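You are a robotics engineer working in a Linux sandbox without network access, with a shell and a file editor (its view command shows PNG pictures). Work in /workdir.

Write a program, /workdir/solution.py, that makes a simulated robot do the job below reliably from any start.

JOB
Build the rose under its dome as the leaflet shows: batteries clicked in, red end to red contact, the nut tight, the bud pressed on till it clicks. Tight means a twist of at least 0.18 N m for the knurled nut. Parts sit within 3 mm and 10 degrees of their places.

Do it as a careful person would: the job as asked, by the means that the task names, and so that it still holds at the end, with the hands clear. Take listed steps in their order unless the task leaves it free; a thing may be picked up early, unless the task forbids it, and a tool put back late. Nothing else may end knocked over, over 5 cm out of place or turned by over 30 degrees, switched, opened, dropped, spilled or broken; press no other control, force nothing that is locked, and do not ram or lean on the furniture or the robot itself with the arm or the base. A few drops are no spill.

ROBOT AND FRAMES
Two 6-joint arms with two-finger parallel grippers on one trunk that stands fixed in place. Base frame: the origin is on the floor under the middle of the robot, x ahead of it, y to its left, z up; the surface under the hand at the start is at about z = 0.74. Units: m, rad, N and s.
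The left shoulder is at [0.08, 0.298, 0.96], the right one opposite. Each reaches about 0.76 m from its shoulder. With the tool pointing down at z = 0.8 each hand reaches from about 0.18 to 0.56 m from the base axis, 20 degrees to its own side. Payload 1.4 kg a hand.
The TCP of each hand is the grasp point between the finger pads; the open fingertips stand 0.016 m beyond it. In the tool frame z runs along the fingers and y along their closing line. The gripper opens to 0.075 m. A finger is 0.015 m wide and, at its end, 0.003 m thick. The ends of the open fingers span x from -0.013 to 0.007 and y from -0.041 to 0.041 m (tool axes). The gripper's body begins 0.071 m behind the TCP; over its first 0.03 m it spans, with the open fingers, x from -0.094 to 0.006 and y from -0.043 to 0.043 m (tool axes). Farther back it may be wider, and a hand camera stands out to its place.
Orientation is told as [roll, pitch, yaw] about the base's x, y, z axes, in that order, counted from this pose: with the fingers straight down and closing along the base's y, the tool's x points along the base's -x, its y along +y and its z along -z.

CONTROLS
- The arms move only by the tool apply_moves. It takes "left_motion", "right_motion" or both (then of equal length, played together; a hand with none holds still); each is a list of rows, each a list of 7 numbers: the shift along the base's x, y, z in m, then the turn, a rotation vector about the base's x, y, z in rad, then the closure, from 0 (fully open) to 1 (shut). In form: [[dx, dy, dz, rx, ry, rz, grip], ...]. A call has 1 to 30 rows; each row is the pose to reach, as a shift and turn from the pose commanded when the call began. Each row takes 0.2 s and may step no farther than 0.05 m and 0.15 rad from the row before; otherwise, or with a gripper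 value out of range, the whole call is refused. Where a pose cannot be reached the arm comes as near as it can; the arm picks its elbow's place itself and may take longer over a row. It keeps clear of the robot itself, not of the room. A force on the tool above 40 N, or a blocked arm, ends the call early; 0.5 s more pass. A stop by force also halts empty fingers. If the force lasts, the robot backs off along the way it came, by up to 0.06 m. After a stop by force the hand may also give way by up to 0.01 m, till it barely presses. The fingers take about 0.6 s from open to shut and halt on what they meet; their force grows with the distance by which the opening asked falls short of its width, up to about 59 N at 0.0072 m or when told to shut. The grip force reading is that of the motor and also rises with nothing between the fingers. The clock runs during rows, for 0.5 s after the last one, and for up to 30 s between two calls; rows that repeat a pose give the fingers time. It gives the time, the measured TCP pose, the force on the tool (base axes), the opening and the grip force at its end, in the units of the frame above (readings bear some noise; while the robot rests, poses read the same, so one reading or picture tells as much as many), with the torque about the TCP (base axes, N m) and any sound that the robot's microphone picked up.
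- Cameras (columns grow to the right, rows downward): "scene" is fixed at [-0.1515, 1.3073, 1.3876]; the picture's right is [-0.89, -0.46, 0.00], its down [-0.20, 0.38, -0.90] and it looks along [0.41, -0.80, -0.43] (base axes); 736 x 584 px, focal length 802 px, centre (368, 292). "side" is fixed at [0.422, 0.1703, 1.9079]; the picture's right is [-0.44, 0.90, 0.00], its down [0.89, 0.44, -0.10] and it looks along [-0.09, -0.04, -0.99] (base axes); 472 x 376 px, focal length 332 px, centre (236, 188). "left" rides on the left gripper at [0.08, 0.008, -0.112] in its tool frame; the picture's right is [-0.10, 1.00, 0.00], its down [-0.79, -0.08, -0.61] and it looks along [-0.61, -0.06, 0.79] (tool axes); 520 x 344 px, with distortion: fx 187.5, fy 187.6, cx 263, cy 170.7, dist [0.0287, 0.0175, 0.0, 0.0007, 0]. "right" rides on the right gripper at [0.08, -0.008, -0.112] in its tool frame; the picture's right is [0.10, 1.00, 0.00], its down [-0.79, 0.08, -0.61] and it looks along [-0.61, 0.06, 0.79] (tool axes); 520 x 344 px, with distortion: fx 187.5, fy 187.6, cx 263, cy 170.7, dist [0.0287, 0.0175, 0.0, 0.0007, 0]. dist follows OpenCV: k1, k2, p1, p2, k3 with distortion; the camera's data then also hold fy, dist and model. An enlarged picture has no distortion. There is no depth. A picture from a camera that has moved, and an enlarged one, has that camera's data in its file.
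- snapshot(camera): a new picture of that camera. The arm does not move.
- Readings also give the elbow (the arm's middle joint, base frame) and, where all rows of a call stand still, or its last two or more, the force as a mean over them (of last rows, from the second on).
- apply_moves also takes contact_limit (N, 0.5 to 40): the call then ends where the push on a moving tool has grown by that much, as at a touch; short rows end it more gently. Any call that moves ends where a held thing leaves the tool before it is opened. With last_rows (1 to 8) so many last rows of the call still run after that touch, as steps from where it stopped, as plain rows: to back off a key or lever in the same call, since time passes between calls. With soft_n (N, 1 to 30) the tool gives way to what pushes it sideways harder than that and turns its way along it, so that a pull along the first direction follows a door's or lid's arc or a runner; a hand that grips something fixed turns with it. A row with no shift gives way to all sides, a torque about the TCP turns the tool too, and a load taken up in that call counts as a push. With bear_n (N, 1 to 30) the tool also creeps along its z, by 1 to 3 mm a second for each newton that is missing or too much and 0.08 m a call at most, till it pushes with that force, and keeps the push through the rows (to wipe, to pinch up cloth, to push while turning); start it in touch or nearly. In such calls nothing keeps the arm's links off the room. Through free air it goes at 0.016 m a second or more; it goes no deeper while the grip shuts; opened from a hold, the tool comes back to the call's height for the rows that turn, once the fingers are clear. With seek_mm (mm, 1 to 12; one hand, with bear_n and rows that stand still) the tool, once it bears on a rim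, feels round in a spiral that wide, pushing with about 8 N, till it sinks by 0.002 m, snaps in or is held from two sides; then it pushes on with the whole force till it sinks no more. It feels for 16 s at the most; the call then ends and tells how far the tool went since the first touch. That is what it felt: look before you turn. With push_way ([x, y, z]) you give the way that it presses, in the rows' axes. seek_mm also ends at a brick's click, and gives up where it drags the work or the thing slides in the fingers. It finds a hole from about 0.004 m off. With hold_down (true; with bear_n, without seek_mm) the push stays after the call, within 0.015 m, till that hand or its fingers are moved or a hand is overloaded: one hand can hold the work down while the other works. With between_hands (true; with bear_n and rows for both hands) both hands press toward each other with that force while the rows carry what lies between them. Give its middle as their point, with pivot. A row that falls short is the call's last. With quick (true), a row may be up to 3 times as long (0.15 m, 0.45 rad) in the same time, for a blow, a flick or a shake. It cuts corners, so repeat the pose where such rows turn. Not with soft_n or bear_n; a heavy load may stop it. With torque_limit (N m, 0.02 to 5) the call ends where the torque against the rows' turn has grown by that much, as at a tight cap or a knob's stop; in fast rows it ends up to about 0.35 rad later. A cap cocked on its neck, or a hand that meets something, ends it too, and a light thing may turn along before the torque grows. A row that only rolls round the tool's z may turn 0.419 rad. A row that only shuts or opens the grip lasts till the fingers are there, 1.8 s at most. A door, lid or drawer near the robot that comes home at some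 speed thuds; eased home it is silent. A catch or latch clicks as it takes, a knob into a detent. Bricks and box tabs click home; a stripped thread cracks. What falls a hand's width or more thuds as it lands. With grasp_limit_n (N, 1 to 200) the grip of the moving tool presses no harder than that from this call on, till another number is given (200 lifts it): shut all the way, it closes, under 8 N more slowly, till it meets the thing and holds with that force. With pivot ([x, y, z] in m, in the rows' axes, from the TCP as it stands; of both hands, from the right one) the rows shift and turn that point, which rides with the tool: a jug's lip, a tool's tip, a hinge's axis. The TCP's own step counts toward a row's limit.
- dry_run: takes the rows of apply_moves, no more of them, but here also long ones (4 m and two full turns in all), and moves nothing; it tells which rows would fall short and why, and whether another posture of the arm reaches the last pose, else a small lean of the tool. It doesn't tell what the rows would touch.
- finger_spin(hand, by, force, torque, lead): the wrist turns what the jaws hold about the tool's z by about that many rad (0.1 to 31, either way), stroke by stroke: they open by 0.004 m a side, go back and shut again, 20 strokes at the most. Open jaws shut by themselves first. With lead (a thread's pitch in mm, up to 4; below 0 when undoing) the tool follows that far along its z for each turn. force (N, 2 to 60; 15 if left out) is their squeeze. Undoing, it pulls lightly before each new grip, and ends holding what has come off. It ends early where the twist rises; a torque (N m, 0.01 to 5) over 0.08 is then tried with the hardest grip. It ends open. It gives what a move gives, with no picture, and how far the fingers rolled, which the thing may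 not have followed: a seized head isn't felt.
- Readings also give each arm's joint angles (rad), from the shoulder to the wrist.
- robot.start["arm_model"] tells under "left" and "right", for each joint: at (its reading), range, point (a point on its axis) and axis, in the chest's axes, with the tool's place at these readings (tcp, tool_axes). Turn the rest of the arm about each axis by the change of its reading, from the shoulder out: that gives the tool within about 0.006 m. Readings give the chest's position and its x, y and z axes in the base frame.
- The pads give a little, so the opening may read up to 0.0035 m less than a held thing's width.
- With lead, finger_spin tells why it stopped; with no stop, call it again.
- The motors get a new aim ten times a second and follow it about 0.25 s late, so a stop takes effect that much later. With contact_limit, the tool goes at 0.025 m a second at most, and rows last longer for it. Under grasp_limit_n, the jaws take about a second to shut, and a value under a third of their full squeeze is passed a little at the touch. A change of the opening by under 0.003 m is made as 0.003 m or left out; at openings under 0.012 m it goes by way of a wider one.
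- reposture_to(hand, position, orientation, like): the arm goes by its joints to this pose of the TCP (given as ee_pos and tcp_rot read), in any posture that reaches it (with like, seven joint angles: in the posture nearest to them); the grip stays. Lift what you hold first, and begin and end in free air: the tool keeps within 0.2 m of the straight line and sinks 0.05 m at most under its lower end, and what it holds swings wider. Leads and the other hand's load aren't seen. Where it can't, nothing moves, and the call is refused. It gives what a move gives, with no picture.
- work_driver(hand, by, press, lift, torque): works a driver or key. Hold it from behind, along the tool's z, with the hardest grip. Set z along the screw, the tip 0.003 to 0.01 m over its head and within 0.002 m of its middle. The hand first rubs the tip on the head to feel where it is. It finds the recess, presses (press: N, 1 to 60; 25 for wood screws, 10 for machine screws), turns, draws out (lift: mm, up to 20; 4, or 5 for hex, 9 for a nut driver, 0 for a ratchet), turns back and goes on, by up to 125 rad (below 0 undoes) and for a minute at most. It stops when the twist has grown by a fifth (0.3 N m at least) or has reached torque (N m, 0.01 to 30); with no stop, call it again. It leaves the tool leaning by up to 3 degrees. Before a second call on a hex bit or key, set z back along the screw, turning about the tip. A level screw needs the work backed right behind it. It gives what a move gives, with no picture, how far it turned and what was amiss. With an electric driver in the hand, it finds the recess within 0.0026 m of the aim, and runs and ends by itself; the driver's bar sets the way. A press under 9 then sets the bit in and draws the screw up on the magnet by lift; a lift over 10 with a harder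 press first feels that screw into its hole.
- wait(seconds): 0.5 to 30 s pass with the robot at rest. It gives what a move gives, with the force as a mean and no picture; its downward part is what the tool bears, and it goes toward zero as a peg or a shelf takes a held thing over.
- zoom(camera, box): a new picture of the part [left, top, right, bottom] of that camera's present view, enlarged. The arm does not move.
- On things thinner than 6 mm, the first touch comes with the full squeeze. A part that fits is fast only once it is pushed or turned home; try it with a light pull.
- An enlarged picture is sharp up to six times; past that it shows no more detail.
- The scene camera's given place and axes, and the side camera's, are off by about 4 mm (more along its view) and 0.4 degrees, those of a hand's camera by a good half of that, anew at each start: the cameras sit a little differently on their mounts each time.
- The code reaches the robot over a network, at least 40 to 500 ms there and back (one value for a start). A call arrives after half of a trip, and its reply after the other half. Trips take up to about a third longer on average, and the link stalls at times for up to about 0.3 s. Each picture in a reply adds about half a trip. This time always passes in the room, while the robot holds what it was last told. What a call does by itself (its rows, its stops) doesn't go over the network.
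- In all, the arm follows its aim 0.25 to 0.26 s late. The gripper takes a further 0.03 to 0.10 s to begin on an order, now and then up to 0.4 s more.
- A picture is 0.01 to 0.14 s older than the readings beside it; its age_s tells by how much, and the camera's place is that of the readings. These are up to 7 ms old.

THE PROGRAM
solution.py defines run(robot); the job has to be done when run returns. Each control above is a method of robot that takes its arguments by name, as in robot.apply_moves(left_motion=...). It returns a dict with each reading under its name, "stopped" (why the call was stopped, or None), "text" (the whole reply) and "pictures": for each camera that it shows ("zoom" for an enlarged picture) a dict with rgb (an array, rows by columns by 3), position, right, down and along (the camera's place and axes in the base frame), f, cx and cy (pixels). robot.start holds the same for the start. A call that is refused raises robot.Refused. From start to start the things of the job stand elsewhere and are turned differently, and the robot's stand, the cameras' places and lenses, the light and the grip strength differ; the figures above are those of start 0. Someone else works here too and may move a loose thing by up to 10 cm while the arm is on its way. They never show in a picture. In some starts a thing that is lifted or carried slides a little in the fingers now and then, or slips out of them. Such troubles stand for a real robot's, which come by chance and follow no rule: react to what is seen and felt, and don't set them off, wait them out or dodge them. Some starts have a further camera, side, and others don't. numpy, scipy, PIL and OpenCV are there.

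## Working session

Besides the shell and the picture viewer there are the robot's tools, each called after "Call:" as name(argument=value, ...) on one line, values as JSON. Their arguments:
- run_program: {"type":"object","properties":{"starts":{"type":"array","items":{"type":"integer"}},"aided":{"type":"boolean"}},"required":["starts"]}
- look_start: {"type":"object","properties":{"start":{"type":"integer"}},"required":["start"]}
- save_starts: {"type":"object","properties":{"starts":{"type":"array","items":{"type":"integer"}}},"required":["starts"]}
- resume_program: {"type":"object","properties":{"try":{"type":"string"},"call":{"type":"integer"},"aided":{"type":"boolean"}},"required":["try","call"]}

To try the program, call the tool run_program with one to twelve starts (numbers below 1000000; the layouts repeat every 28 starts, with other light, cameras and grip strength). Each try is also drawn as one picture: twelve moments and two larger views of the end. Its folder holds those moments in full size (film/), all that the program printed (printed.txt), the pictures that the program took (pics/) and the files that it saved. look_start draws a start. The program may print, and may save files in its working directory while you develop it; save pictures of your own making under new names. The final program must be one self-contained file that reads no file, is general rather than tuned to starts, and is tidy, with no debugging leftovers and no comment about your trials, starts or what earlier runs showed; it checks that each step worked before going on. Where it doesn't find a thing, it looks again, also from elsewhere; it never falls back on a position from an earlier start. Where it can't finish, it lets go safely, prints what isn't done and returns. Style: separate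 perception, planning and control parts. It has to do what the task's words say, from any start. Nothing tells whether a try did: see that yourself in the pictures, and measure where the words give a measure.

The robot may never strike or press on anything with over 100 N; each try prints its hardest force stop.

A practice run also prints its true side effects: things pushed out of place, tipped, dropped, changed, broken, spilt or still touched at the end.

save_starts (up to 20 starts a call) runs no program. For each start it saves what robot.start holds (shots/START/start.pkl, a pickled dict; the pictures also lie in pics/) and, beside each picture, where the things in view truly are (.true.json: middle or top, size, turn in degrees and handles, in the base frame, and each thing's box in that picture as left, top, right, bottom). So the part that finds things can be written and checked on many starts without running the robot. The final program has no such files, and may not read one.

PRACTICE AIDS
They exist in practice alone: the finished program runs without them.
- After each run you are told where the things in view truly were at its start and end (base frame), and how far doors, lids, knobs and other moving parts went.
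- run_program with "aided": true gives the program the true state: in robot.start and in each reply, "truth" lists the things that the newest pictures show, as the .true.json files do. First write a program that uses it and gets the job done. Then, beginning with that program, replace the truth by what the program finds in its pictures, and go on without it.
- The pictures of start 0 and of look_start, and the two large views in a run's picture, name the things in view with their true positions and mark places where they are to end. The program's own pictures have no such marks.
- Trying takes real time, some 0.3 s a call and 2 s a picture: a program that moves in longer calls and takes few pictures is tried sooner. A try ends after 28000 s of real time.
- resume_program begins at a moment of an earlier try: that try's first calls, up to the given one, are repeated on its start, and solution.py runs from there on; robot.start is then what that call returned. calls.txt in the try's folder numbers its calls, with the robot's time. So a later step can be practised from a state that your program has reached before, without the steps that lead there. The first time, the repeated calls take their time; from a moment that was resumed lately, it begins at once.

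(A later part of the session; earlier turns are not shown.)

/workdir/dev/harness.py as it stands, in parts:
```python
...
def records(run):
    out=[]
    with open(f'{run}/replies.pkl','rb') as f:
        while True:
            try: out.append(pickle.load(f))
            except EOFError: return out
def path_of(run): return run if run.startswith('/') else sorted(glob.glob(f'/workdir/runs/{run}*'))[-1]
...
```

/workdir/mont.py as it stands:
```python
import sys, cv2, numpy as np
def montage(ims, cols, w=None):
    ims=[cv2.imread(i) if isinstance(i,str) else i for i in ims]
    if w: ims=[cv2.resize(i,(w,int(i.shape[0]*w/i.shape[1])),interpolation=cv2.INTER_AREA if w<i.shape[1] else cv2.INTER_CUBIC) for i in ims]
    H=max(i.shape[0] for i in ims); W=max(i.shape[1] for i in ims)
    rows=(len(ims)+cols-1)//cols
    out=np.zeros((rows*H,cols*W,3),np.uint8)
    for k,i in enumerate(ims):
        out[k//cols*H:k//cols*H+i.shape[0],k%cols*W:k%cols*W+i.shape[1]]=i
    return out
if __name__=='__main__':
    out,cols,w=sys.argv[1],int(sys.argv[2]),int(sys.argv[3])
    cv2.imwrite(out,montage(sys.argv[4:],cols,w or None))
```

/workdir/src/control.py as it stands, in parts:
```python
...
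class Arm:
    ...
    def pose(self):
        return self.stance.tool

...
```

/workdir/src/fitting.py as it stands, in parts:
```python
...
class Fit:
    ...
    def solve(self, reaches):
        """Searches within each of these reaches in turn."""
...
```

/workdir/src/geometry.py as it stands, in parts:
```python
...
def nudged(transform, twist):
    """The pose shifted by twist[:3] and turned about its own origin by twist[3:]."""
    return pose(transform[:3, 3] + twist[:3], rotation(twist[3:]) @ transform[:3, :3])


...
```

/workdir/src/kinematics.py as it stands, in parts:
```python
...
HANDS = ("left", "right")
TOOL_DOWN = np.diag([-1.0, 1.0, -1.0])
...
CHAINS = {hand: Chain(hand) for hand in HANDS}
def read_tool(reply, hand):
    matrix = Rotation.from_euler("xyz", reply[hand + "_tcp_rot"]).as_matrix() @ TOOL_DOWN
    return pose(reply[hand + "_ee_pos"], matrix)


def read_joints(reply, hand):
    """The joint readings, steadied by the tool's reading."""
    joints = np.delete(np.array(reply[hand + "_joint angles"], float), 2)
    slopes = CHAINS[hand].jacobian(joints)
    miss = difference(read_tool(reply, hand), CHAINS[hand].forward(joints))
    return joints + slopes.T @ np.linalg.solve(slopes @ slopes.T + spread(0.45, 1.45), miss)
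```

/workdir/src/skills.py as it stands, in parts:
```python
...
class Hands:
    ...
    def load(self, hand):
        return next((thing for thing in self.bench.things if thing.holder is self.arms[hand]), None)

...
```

```bash
cd /workdir; sed -n '/===== calyx/,$p' runs/024_start4/notes.txt | grep -v "refit" | head -75 | cut -c1-150
```

```text
[220] ===== calyx t=261
[221] PLAN large ring right 0.1 23.2
[224] before pick large ring 0.79 d[-1.2 -0.7 0.8 2deg] ri/sc
[225] near grasp [-0.2 1.2 1.3 0deg] elbow 1.15
[225] at grasp [-0.2 1.2 1.3 0deg]
[226] shut 51.7 15.4
[229] hold large ring 0.79 d[3.1 -0.6 -1.5 1deg] ri/sc
[229] seat 0.1 25.3 0.0
[233] aim large ring 0.76 d[-0.3 0.1 0.7 0deg] stem 0.80 d[0.2 0.9 -0.5 1deg] ri/sc
[233] hover [-1.8 -2. 32.2]
[235] lowered [0. 0. 0.] [-1.4 -0.2 30.2] [-0.1 1.2 18. ] 27.0
[236] down [2. 0.5 1.7] 0.0
[240] CHECK large ring 0.81 d[0.0 -0.2 1.5 1deg] stem 0.86 d[0.3 0.1 0.5 0deg] ri/sc
[240] ===== large ring t=289
[241] PLAN small ring right 1.4 24.6
[244] before pick small ring 0.79 d[-1.1 -0.8 1.1 3deg] ri/sc
[245] near grasp [1.5 -0.1 0.1 1deg] elbow 0.91
[246] at grasp [-0.3 0.5 -0.7 0deg]
[247] shut 36.0 15.9
[250] hold small ring 0.76 d[0.8 -0.4 1.1 0deg] ri/sc
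[250] seat 0.9 24.8 0.0
[254] aim small ring 0.80 d[0.7 -0.1 -1.3 0deg] stem 0.69 d[0.3 -0.6 0.3 2deg] ri/sc
[254] hover [-2.1 -1.2 25.7]
[256] lowered [0. 0. 0.] [-1.2 0.6 22.6] [ 3.8 2.7 14.2] 18.5
[258] pushed [ 3.2 3.4 14.3]
[261] aim small ring 0.76 d[-0.1 0.0 0.0 1deg] stem 0.63 d[0.2 -0.1 -0.0 1deg] ri/sc
[263] lowered [ 0.7 -0.3 0. ] [ 0.8 -0.7 22.6] [ 2.6 -0.3 13.2] 18.5
[265] pushed [-5.1 -2. 3.1]
[266] down [-2.6 -2.6 3. ] 0.0
[268] pushed [-3.7 -0.3 3.3]
[272] CHECK small ring 0.37 d[-4.7 -5.4 -0.2 5deg] stem 0.14 d[-0.2 1.7 0.5 2deg] ri/sc
[286] CHECK small ring 0.15 d[2.7 -0.3 -1.7 8deg] stem 0.42 d[-1.1 0.9 1.4 2deg] le/le/ri/ri/sc/si
[386] [0.692 0.032] [('small ring', 0.17), ('small ring', 0.09), ('small ring', 0.07), ('small ring', 0.05), ('small ring', 0.01)]
[386] [0.684 0.012] [('small ring', 0.05), ('small ring', 0.04), ('small ring', 0.02), ('small ring', 0.01), ('small ring', -0.01)]
[386] [0.428 0.252] []
[386] [0.416 0.272] []
[386] [ 0.544 -0.204] []
[386] [ 0.524 -0.212] []
[386] [ 0.244 -0.168] []
[386] [ 0.552 -0.18 ] []
[386] [0.688 0.076] []
[386] [ 0.564 -0.124] []
[386] [ 0.56 -0.16] []
[386] [0.58 0.132] []
[386] [ 0.268 -0.168] []
[386] [0.38 0.588] []
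[386] [ 0.524 -0.192] []
[386] [0.408 0.252] []
[386] [ 0.54 -0.16] []
[386] [0.448 0.24 ] []
[386] [0.664 0.012] []
[386] [ 0.876 -0.536] []
[386] [ 0.252 -0.188] []
[386] [0.416 0.448] []
[386] [0.396 0.276] []
[386] [ 0.544 -0.14 ] []
[386] [0.428 0.224] []
[386] [0.68 0.052] []
[386] [0.448 0.448] []
[386] [0.672 0.032] []
[386] [0.396 0.448] []
[470] [ 0.544 -0.2 ] [('small ring', 0.31), ('small ring', 0.29), ('small ring', 0.29), ('small ring', 0.27), ('small ring', 0.26)]
[470] [ 0.524 -0.204] [('small ring', 0.35), ('small ring', 0.32), ('small ring', 0.31), ('small ring', 0.28), ('small ring', 0.28)]
[470] [ 0.56 -0.172] [('small ring', 0.33), ('small ring', 0.28), ('small ring', 0.27), ('small ring', 0.26), ('small ring', 0.26)]
[470] [ 0.564 -0.192] [('small ring', 0.37), ('small ring', 0.32), ('small ring', 0.3), ('small ring', 0.27), ('small ring', 0.26)]
[470] [ 0.552 -0.22 ] [('small ring', 0.37), ('small ring', 0.33), ('small ring', 0.29), ('small ring', 0.28), ('small ring', 0.26)]
[470] [ 0.524 -0.224] [('small ring', 0.35), ('small ring', 0.33), ('small ring', 0.32), ('small ring', 0.3), ('small ring', 0.28)]
[470] [ 0.584 -0.184] [('small ring', 0.53), ('small ring', 0.41), ('small ring', 0.35), ('small ring', 0.33), ('small ring', 0.26)]
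[470] [ 0.5706 -0.1766] [('small ring', 0.26), ('small ring', 0.26), ('small ring', 0.24), ('small ring', 0.24), ('small ring', 0.21)]
[470] found small ring 0.53 [ 570.6 -176.6 754.6] 65.9
[470] TROUBLE the small ring is not in its seat
[471] PLAN small ring right 4.5 13.5
[474] before pick small ring 0.47 d[-1.7 0.5 -0.1 2deg] ri/sc
[475] near grasp [8.2 5.2 8.6 2deg] elbow 1.16
[475] at grasp [8.2 5.2 8.6 2deg]
```

```bash
cd /workdir; cat dev/looks.py; python3 dev/looks.py 024_start4 254 286 4; python3 - <<'E'
import sys; sys.path.insert(0,'/workdir/dev')
from harness import *
from control import *
L=records('/workdir/runs/024_start2')
for n,name,kw,r in L[127:133]:
    if name=='apply_moves':
        print(n,np.array(r['right_ee_pos']),r['right_tcp_rot'],r['right_force'],r['right_joint angles'],r['right_width']); print(np.array(kw['right_motion'])[-4:]*1e3)
E
```

```text
"""looks.py RUN first last [cols]"""
from draw import *
r=path_of(sys.argv[1]); a,b=int(sys.argv[2]),int(sys.argv[3]); F=[f for f in sorted(glob.glob(r+'/looks/*.jpg')) if a<=int(os.path.basename(f)[:4])<=b]
print(len(F)); cv2.imwrite('/workdir/tmp/a.jpg',montage(F[:24],int(sys.argv[4]) if len(sys.argv)>4 else 4,None),[1,85])
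12
128 [0.2824 0.1368 0.7645] [-0.019, -0.358, 2.356] [0.5, 0.3, 1.0] [1.068, 0.986, 0.0, 1.216, 0.815, 1.234, -1.264] 0.0281
[[-10.1283   6.3843 -34.6978 -23.0372  12.7648  -8.2448 626.6667]
 [-12.2945   6.702  -41.9762 -27.4752  13.1674  -8.4917 626.6667]
 [-13.0675   7.254  -44.9952 -28.3172  12.6809  -8.608  626.6667]
 [-13.2957   7.4921 -45.9566 -28.4352  12.4303  -8.6473 626.6667]]
129 [0.2819 0.1362 0.7627] [-0.009, -0.354, 2.351] [-1.2, -3.3, 0.7] [1.068, 0.995, 0.0, 1.206, 0.827, 1.234, -1.262] 0.0281
[[  2.6224   0.3496   2.913    2.6439  -4.6163  -3.5041 626.6667]
 [  2.5912   1.1636   3.2271   1.1411  -7.8457  -1.902  626.6667]
 [  2.3546   1.1344   2.9227  -0.5513  -8.7859  -1.1583 626.6667]
 [  2.2756   1.1247   2.8214  -1.1149  -9.099   -0.91   626.6667]]
130 [0.2815 0.1366 0.7635] [-0.014, -0.351, 2.353] [0.5, 0.6, -0.5] [1.072, 0.993, 0.0, 1.21, 0.822, 1.239, -1.26] 0.0281
[[  1.6987   1.0606   4.5496  10.1579  -4.1093  -3.1642 626.6667]
 [  1.5287   3.4519  10.713   21.3074 -11.1255  -1.4171 626.6667]
 [  1.5281   4.702   13.2287  26.4263 -14.3554  -0.4454 626.6667]
 [  1.3838   4.8504  13.298   26.7152 -14.6759  -0.0593 626.6667]]
131 [0.2808 0.1441 0.7711] [-0.031, -0.363, 2.363] [4.1, 7.1, -2.3] [1.079, 0.988, 0.0, 1.189, 0.829, 1.234, -1.255] 0.0281
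[[  0.5059   0.4483   0.2895   1.3797   3.7482  -1.3176 626.6667]
 [ -0.0748   3.2583   3.2663   9.4128   5.2522   1.3496 626.6667]
 [ -0.6833   3.9233   4.0964  11.2338   6.9592   2.5794 626.6667]
 [ -0.9332   4.0573   4.2964  11.5772   7.6698   2.9879 626.6667]]
132 [0.2961 0.1258 0.8081] [-0.037, -0.358, 2.361] [2.4, 3.3, -0.5] [1.033, 0.894, 0.0, 1.211, 0.909, 1.232, -1.299] 0.0281
[[ 13.3663 -17.0584  25.8667  -5.0465  -5.3618  -3.8969 626.6667]
 [ 16.033  -18.9783  33.4387   0.3561 -10.0862  -4.4834 626.6667]
 [ 17.2487 -19.8569  36.935    2.8945 -12.188   -4.7418 626.6667]
 [ 17.6512 -20.1513  38.1      3.7436 -12.8828  -4.8269 626.6667]]
```

View /workdir/tmp/a.jpg

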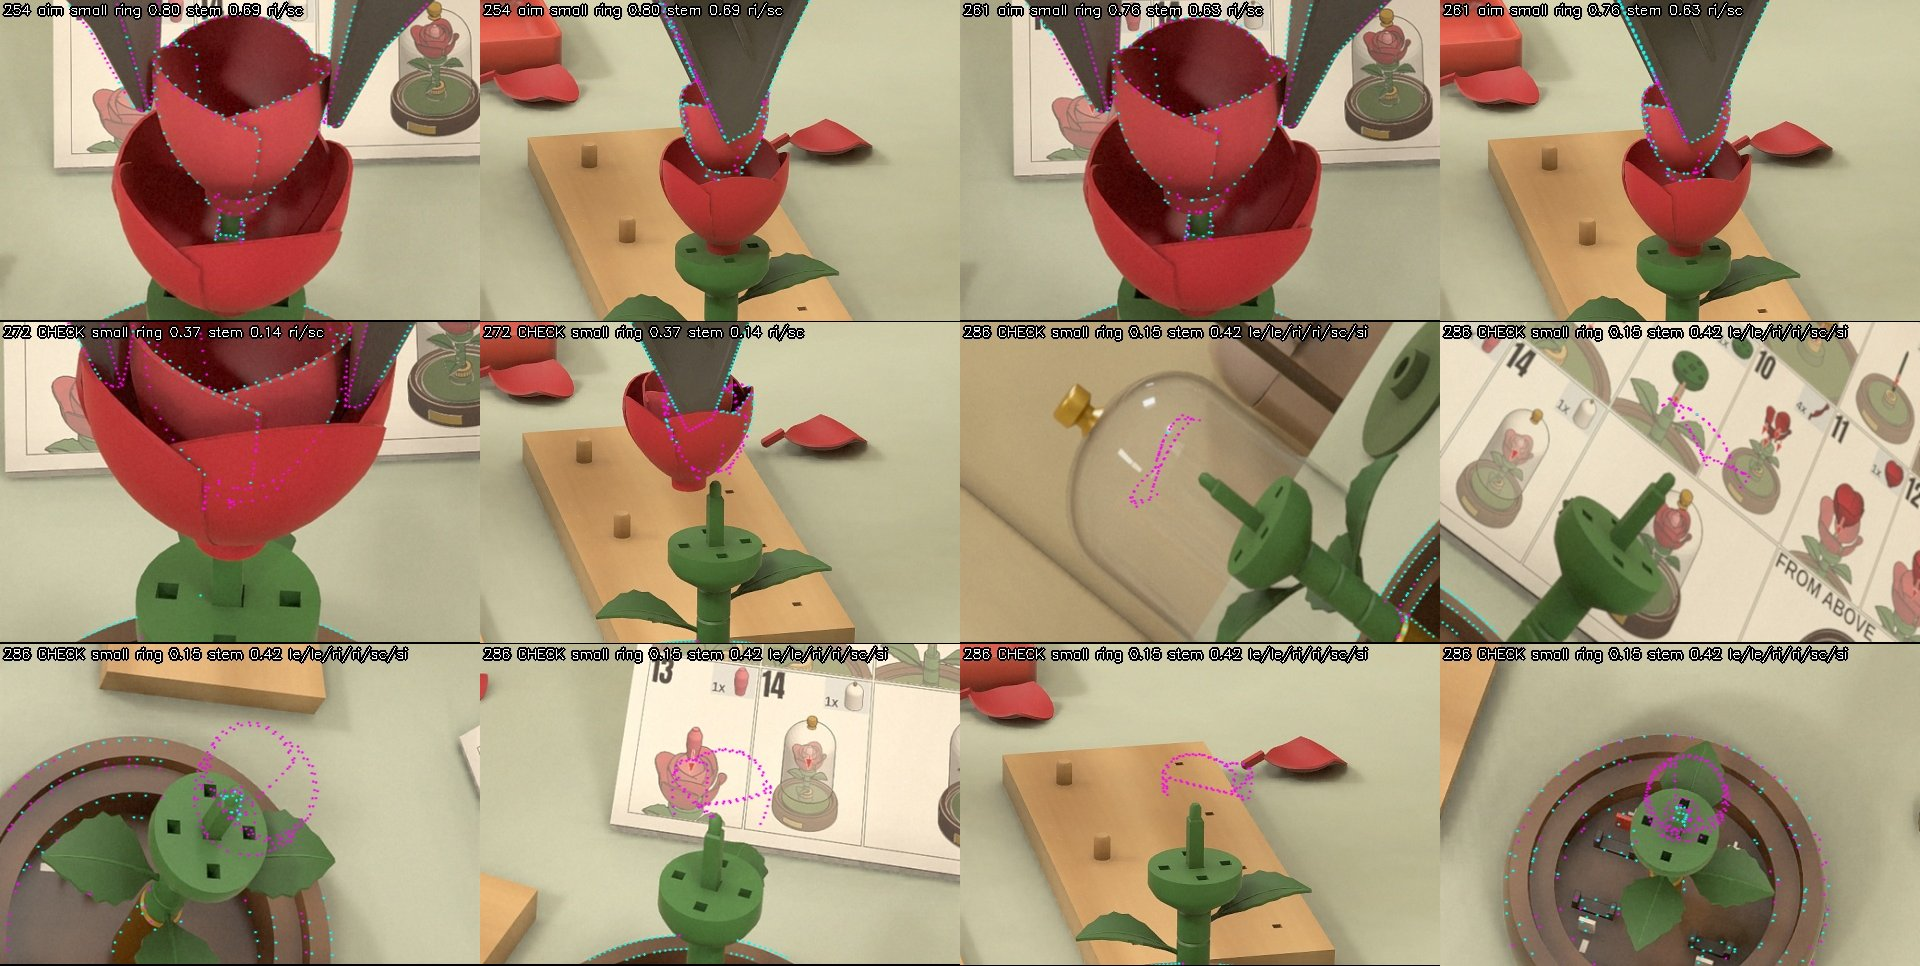

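```bash
cd /workdir; cat > dev/t_trim.py <<'E'
from harness import *
from control import *
def series(run):
    L=records(path_of(run)); cmd={h:read_tool(L[0][3],h) for h in HANDS}; q={h:read_joints(L[0][3],h) for h in HANDS}; out=[]
    for n,name,kw,r in L[1:]:
        if 'refused' in r or 't' not in r: continue
        for h in HANDS:
            if name=='reposture_to' and kw['hand']==h: cmd[h]=pose(kw['position'],Rotation.from_euler('xyz',kw['orientation']).as_matrix()@TOOL_DOWN)
            rows=kw.get(h+'_motion')
            if rows:
                C=CHAINS[h].solve(np.array([cmd[h]]+[nudged(cmd[h],np.array(x[:6])) for x in rows])); cmd[h]=nudged(cmd[h],np.array(rows[-1][:6])); q1=read_joints(r,h); out.append((n,h,C,q[h],q1,r)); q[h]=q1
                if r['stopped']: cmd[h]=read_tool(r,h)
    return out
if __name__=='__main__':
  for n,h,C,q0,q1,r in series(sys.argv[1]):
    if int(sys.argv[2])<=n<=int(sys.argv[3]): print(n,h[0],'dcmd',((C[-1]-C[0])*1e3).round(),'dq',((q1-q0)*1e3).round(),'lag',((C[-1]-q1)*1e3).round(),len(C)-1)
E
python3 dev/t_trim.py 024_start2 125 137; grep -h "CHECK" runs/024_start*/notes.txt | cut -c1-120 | head -14
```

```text
125 r dcmd [  835.   446.  -273.   -72.  -393. -1405.] dq [  835.   418.  -277.   -68.  -380. -1399.] lag [ 5. 11. -3.  1. -9. -3.] 21
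128 r dcmd [ 33. 100.   1. -85.   8.  44.] dq [ 31.  94.  -2. -86.  -0.  36.] lag [ 7. 17. -1.  2. -1.  5.] 7
129 r dcmd [  0.  -0. -13.   9.   9.   0.] dq [  0.   9. -11.  12.   0.   2.] lag [ 6.  9. -3. -1.  8.  3.] 4
130 r dcmd [  2. -33.  10.  -8.   1.   2.] dq [ 3. -3.  4. -5.  5.  2.] lag [  5. -22.   3.  -4.   3.   3.] 4
131 r dcmd [  1.   0. -17.  10. -12.   0.] dq [  7.  -5. -21.   7.  -5.   5.] lag [ -0. -16.   7.   0.  -4.  -1.] 4
132 r dcmd [-49. -99.  26.  79.   3. -48.] dq [-45. -94.  22.  81.  -1. -44.] lag [ -4. -22.  11.  -1.   0.  -5.] 6
134 r dcmd [  1.  53. -48.  41. -12.   6.] dq [ -1.  17. -24.  32.  -2.   0.] lag [ -3.  15. -12.   8. -10.   0.] 4
137 r dcmd [  44.   78.   45. -134.   22.   40.] dq [  37.   80.   20. -110.    9.   37.] lag [  4.  12.  13. -16.   3.   3.] 6
[123] CHECK stem 0.92 d[-0.1 0.1 0.1 1deg] base 0.73 d[-0.0 -0.4 -0.0 0deg] ri/sc
[153] CHECK leaf 0.88 d[-0.2 0.1 -0.6 3deg] stem 0.91 d[-0.2 -1.1 -0.1 1deg] ri/sc
[181] CHECK leaf 0.90 d[0.0 0.1 -0.3 3deg] stem 0.88 d[-1.4 0.9 -0.2 2deg] ri/sc/si
[212] CHECK leaf 0.88 d[0.0 -0.1 -0.5 3deg] stem 0.90 d[2.4 0.8 -0.0 3deg] ri/sc
[236] CHECK calyx 0.75 d[-0.1 0.2 -0.2 1deg] stem 0.88 d[0.1 1.6 0.2 2deg] ri/sc
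[262] CHECK large ring 0.79 d[-0.5 -0.3 1.7 1deg] stem 0.77 d[-0.5 -0.3 0.3 1deg] le/sc/ri
[289] CHECK small ring 0.80 d[-0.2 0.1 -0.3 4deg] stem 0.43 d[-0.2 0.3 0.1 2deg] ri/sc/si
[303] CHECK small ring 0.68 d[-0.2 -0.7 2.5 3deg] stem 0.19 d[-0.3 0.4 0.5 1deg] le/le/ri/ri/sc/si
[131] CHECK stem 0.91 d[-0.1 -0.2 0.1 0deg] base 0.74 d[0.1 -0.2 0.1 0deg] ri/sc
[158] CHECK leaf 0.86 d[-0.4 0.4 -0.4 2deg] stem 0.86 d[0.1 -1.5 -0.4 2deg] ri/sc
[178] CHECK leaf 0.88 d[-0.2 0.2 -0.6 3deg] stem 0.91 d[-1.1 0.1 -0.1 2deg] ri/sc
[199] CHECK leaf 0.91 d[0.1 -0.5 -0.8 3deg] stem 0.91 d[1.0 0.3 0.1 1deg] ri/sc
[220] CHECK calyx 0.78 d[0.1 0.1 -0.4 1deg] stem 0.88 d[0.2 0.8 -0.0 1deg] ri/sc
[240] CHECK large ring 0.81 d[0.0 -0.2 1.5 1deg] stem 0.86 d[0.3 0.1 0.5 0deg] ri/sc
```

```bash
cd /workdir; cat dev/m_ring.py | head -50; cat dev/draw.py; python3 - <<'E'
import json,glob
S={}
for f in glob.glob('/workdir/shots/*/pics/*.true.json'):
    for t in json.load(open(f))['things']:
        if 'ring' in t['name'] and t['tilt']<1: S.setdefault(t['name'],[]).append((t['centre'][2],*t['size']))
import numpy as np
for k,v in S.items(): print(k,np.unique(np.array(v).round(4),axis=0)[:8])
E
python3 dev/looks.py 024_start2 251 303 4
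```

```text
from mfit import *
cal,V=load7()
NU,NV=7,8
def mk(n):
    def build(p):
        g=type('o',(),p); U=np.linspace(0,1,NU+1)[:,None]**1.3; Vv=np.linspace(-1,1,NV+1)[None]
        t=U*(1-g.d1*Vv**2)
        r=g.r0+(g.R-g.r0)*np.sin(t*np.pi/2)**g.pw+g.rb*t*(1-t)*4+g.rd*t*(1-t)*(1-2*t)*4+g.s*Vv*(g.s0+(1-g.s0)*t)
        a=np.radians(g.A)*Vv+0*U
        grid=np.stack([r*np.cos(a),r*np.sin(a),g.z0+(g.H-g.z0)*t],-1)
        return Mesh(lathe([(g.rb0,0),(g.rf,0),(g.rf,g.hf),(g.rb0,g.hf)],RED,24,True),*[sheet(grid,g.th,RED).at(turn(UP,2*np.pi*k/n)) for k in range(n)])
    return build
if __name__=='__main__':
  ims=[]
  for part,n,c,yaw,P in (('lring',5,(286,584),100,dict(H=40,R=25.5,A=44)),('sring',3,(558,136),-157,dict(H=35,R=17.5,A=72))):
    P.update(d1=0.18,r0=7,pw=0.8,rb=0,rd=0,s=0.6,s0=0.5,z0=4,th=1.1,rb0=4.5,rf=7.3,hf=7)
    build=mk(n); vs=[v for v in V if v.part==part and v.zoom and v.index!=67]; best=None
    for k in range(4):
        for sg in (1,-1):
            for v in vs: v.links[0].pose=v.links[0].expected
            L=[Link(at(*c,734,yaw+k*90/n),spread(0.005,[0.02,0.02,0.3]))]; Q={**P,'s':0.6*sg}
            f=ShapeFit(build,Q,{},[(v,L) for v in vs]).run([.006,.004,.003,.002]); a=f.agreement(L[0])[0]
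            if best is None or a>best[0]: best=(a,L,Q)
    a,L,Q=best; L[0].expected=L[0].pose; S=[(v,L) for v in vs]
    sg=lambda k:0.1 if k in('d1','pw','th') else 0.3 if k=='s0' else 4 if k=='A' else 1.5
    f=ShapeFit(build,Q,{k:sg(k) for k in P if k!='H'},S).run([.003,.002,.002,.0015,.001,.001])
    for k in range(2): f=ShapeFit(build,f.params,{k:sg(k) for k in P if k!='H'},S).run([.001,.001,.0007,.0007])
    f.report(); print(np.ptp(f.mesh.points,axis=0)); ims+=[overlay(vs[i],[(f.mesh,L)],490,0.05) for i in ((0,2,5,7) if n==5 else (0,1,2,5))]
  # bud
  vs=[v for v in V if v.part=='bud' and v.zoom]
  P=dict(r0=7,r1=7.8,z1=7,r2=9.5,z2=15,r3=10,z3=24,r4=8,z4=30,r5=3,H=34,b0=3.4,b1=2.6,zb=1)
  def bud(p):
      g=type('o',(),p); return Mesh(lathe([(0,8),(g.b1,8),(g.b1,g.zb),(g.b0,0),(g.r0,0),(g.r1,g.z1),(g.r2,g.z2),(g.r3,g.z3),(g.r4,g.z4),(g.r5,g.H),(0,g.H)],PINK,24))
  best=None
  for yaw in (-60,-80,-100,-120):
    for x in (572,578):
      for v in vs: v.links[0].pose=v.links[0].expected
      L=[Link(at(x,284,742,yaw,88),spread(0.006,[0.3,0.3,0.001]))]; f=ShapeFit(bud,P,{},[(v,L) for v in vs]).run([.008,.006,.004,.003,.002]); a=f.agreement(L[0])[0]
      if best is None or a>best[0]: best=(a,L)
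  L=best[1]; L[0].expected=L[0].pose; S=[(v,L) for v in vs]
  f=ShapeFit(bud,P,{k:2 for k in P},S).run([.004,.003,.002,.0015,.001]); f=ShapeFit(bud,f.params,{k:1 for k in P},S).run([.001,.001,.0007,.0007]); f.report()
  ims+=[overlay(v,[(f.mesh,L)],490,0.15) for v in vs[:4]]
  vs=[v for v in V if v.part=='stem' and v.zoom]
  P=dict(a=3,c=0.6,hc=0.8,zs=106,rp=2.5,rt=1.4,zc=110)
  def stem(p):
      g=type('o',(),p); return Mesh(lathe([(0,15),(g.a,15),(g.a,g.zs-g.hc),(g.a-g.c,g.zs),(0,g.zs)],GREEN,8,square=range(5)),lathe([(0,g.zs-1),(g.rp,g.zs-1),(g.rp,g.zc),(g.rt,112),(0,112)],GREEN,16))
  L=[Link(at(439,282,737,-89),spread(0.004,0.03))]; S=[(v,L) for v in vs]
  f=ShapeFit(stem,P,{},S).run([.006,.004,.003,.002]); f=ShapeFit(stem,P,{k:1 for k in P},S).run([.002,.0015,.001,.0007,.0005,.0005]); f.report()
  ims+=[overlay(v,[(f.mesh,L)],490,0.15,focus=apply(L[0].pose,[[.006,.006,.114],[-.006,-.006,.098]])) for v in vs[:4]]
  sheet_out(ims,4)
from harness import *
sys.path.insert(0,'/workdir')
from mont import montage
from fitting import *
def overlay(v,items,size=400,pad=0.15,focus=None,others=(),text='',draw=True):
    """items: (mesh,pose)"""
    P=v.project(np.vstack([apply(T,m.points) for m,T in items]) if focus is None else focus); lo,hi=np.maximum(P.min(0),0),np.minimum(P.max(0),v.size); c=(lo+hi)/2; h=max((hi-lo).max(),10)*(0.5+pad); k=size/2/h
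    A=np.array([[k,0,size/2-k*c[0]],[0,k,size/2-k*c[1]]])
    if v.camera in HANDS: A=-A; A[:,2]+=size
    im=cv2.warpAffine(v.rgb[:,:,::-1].copy(),A,(size,size),flags=cv2.INTER_CUBIC); im=(255*(im/255.)**0.75).astype(np.uint8)
    for i,(m,T) in enumerate(items if draw else []):
        o=Outline(v,m,[Link(T)],[x for j,x in enumerate(items) if j!=i]+list(others),most=300)
        for p,sil in zip(o.pixels@A[:,:2].T+A[:,2],o.silhouette): cv2.circle(im,tuple(np.round(p*8).astype(int)),5,(255,255,0) if sil else (0,255,255),-1,cv2.LINE_AA,3)
    cv2.putText(im,text,(3,14),0,.45,(0,0,0),3); cv2.putText(im,text,(3,14),0,.45,(255,255,255),1)
    return im
def sheet_out(ims,cols,name='a'): cv2.imwrite(f'/workdir/tmp/{name}.jpg',montage(ims,cols,None),[1,88])
large petal ring [[0.76  0.053 0.053 0.04 ]
 [0.776 0.053 0.053 0.04 ]]
small petal ring [[0.757 0.037 0.037 0.035]
 [0.773 0.037 0.037 0.035]]
25
```

View /workdir/tmp/a.jpg

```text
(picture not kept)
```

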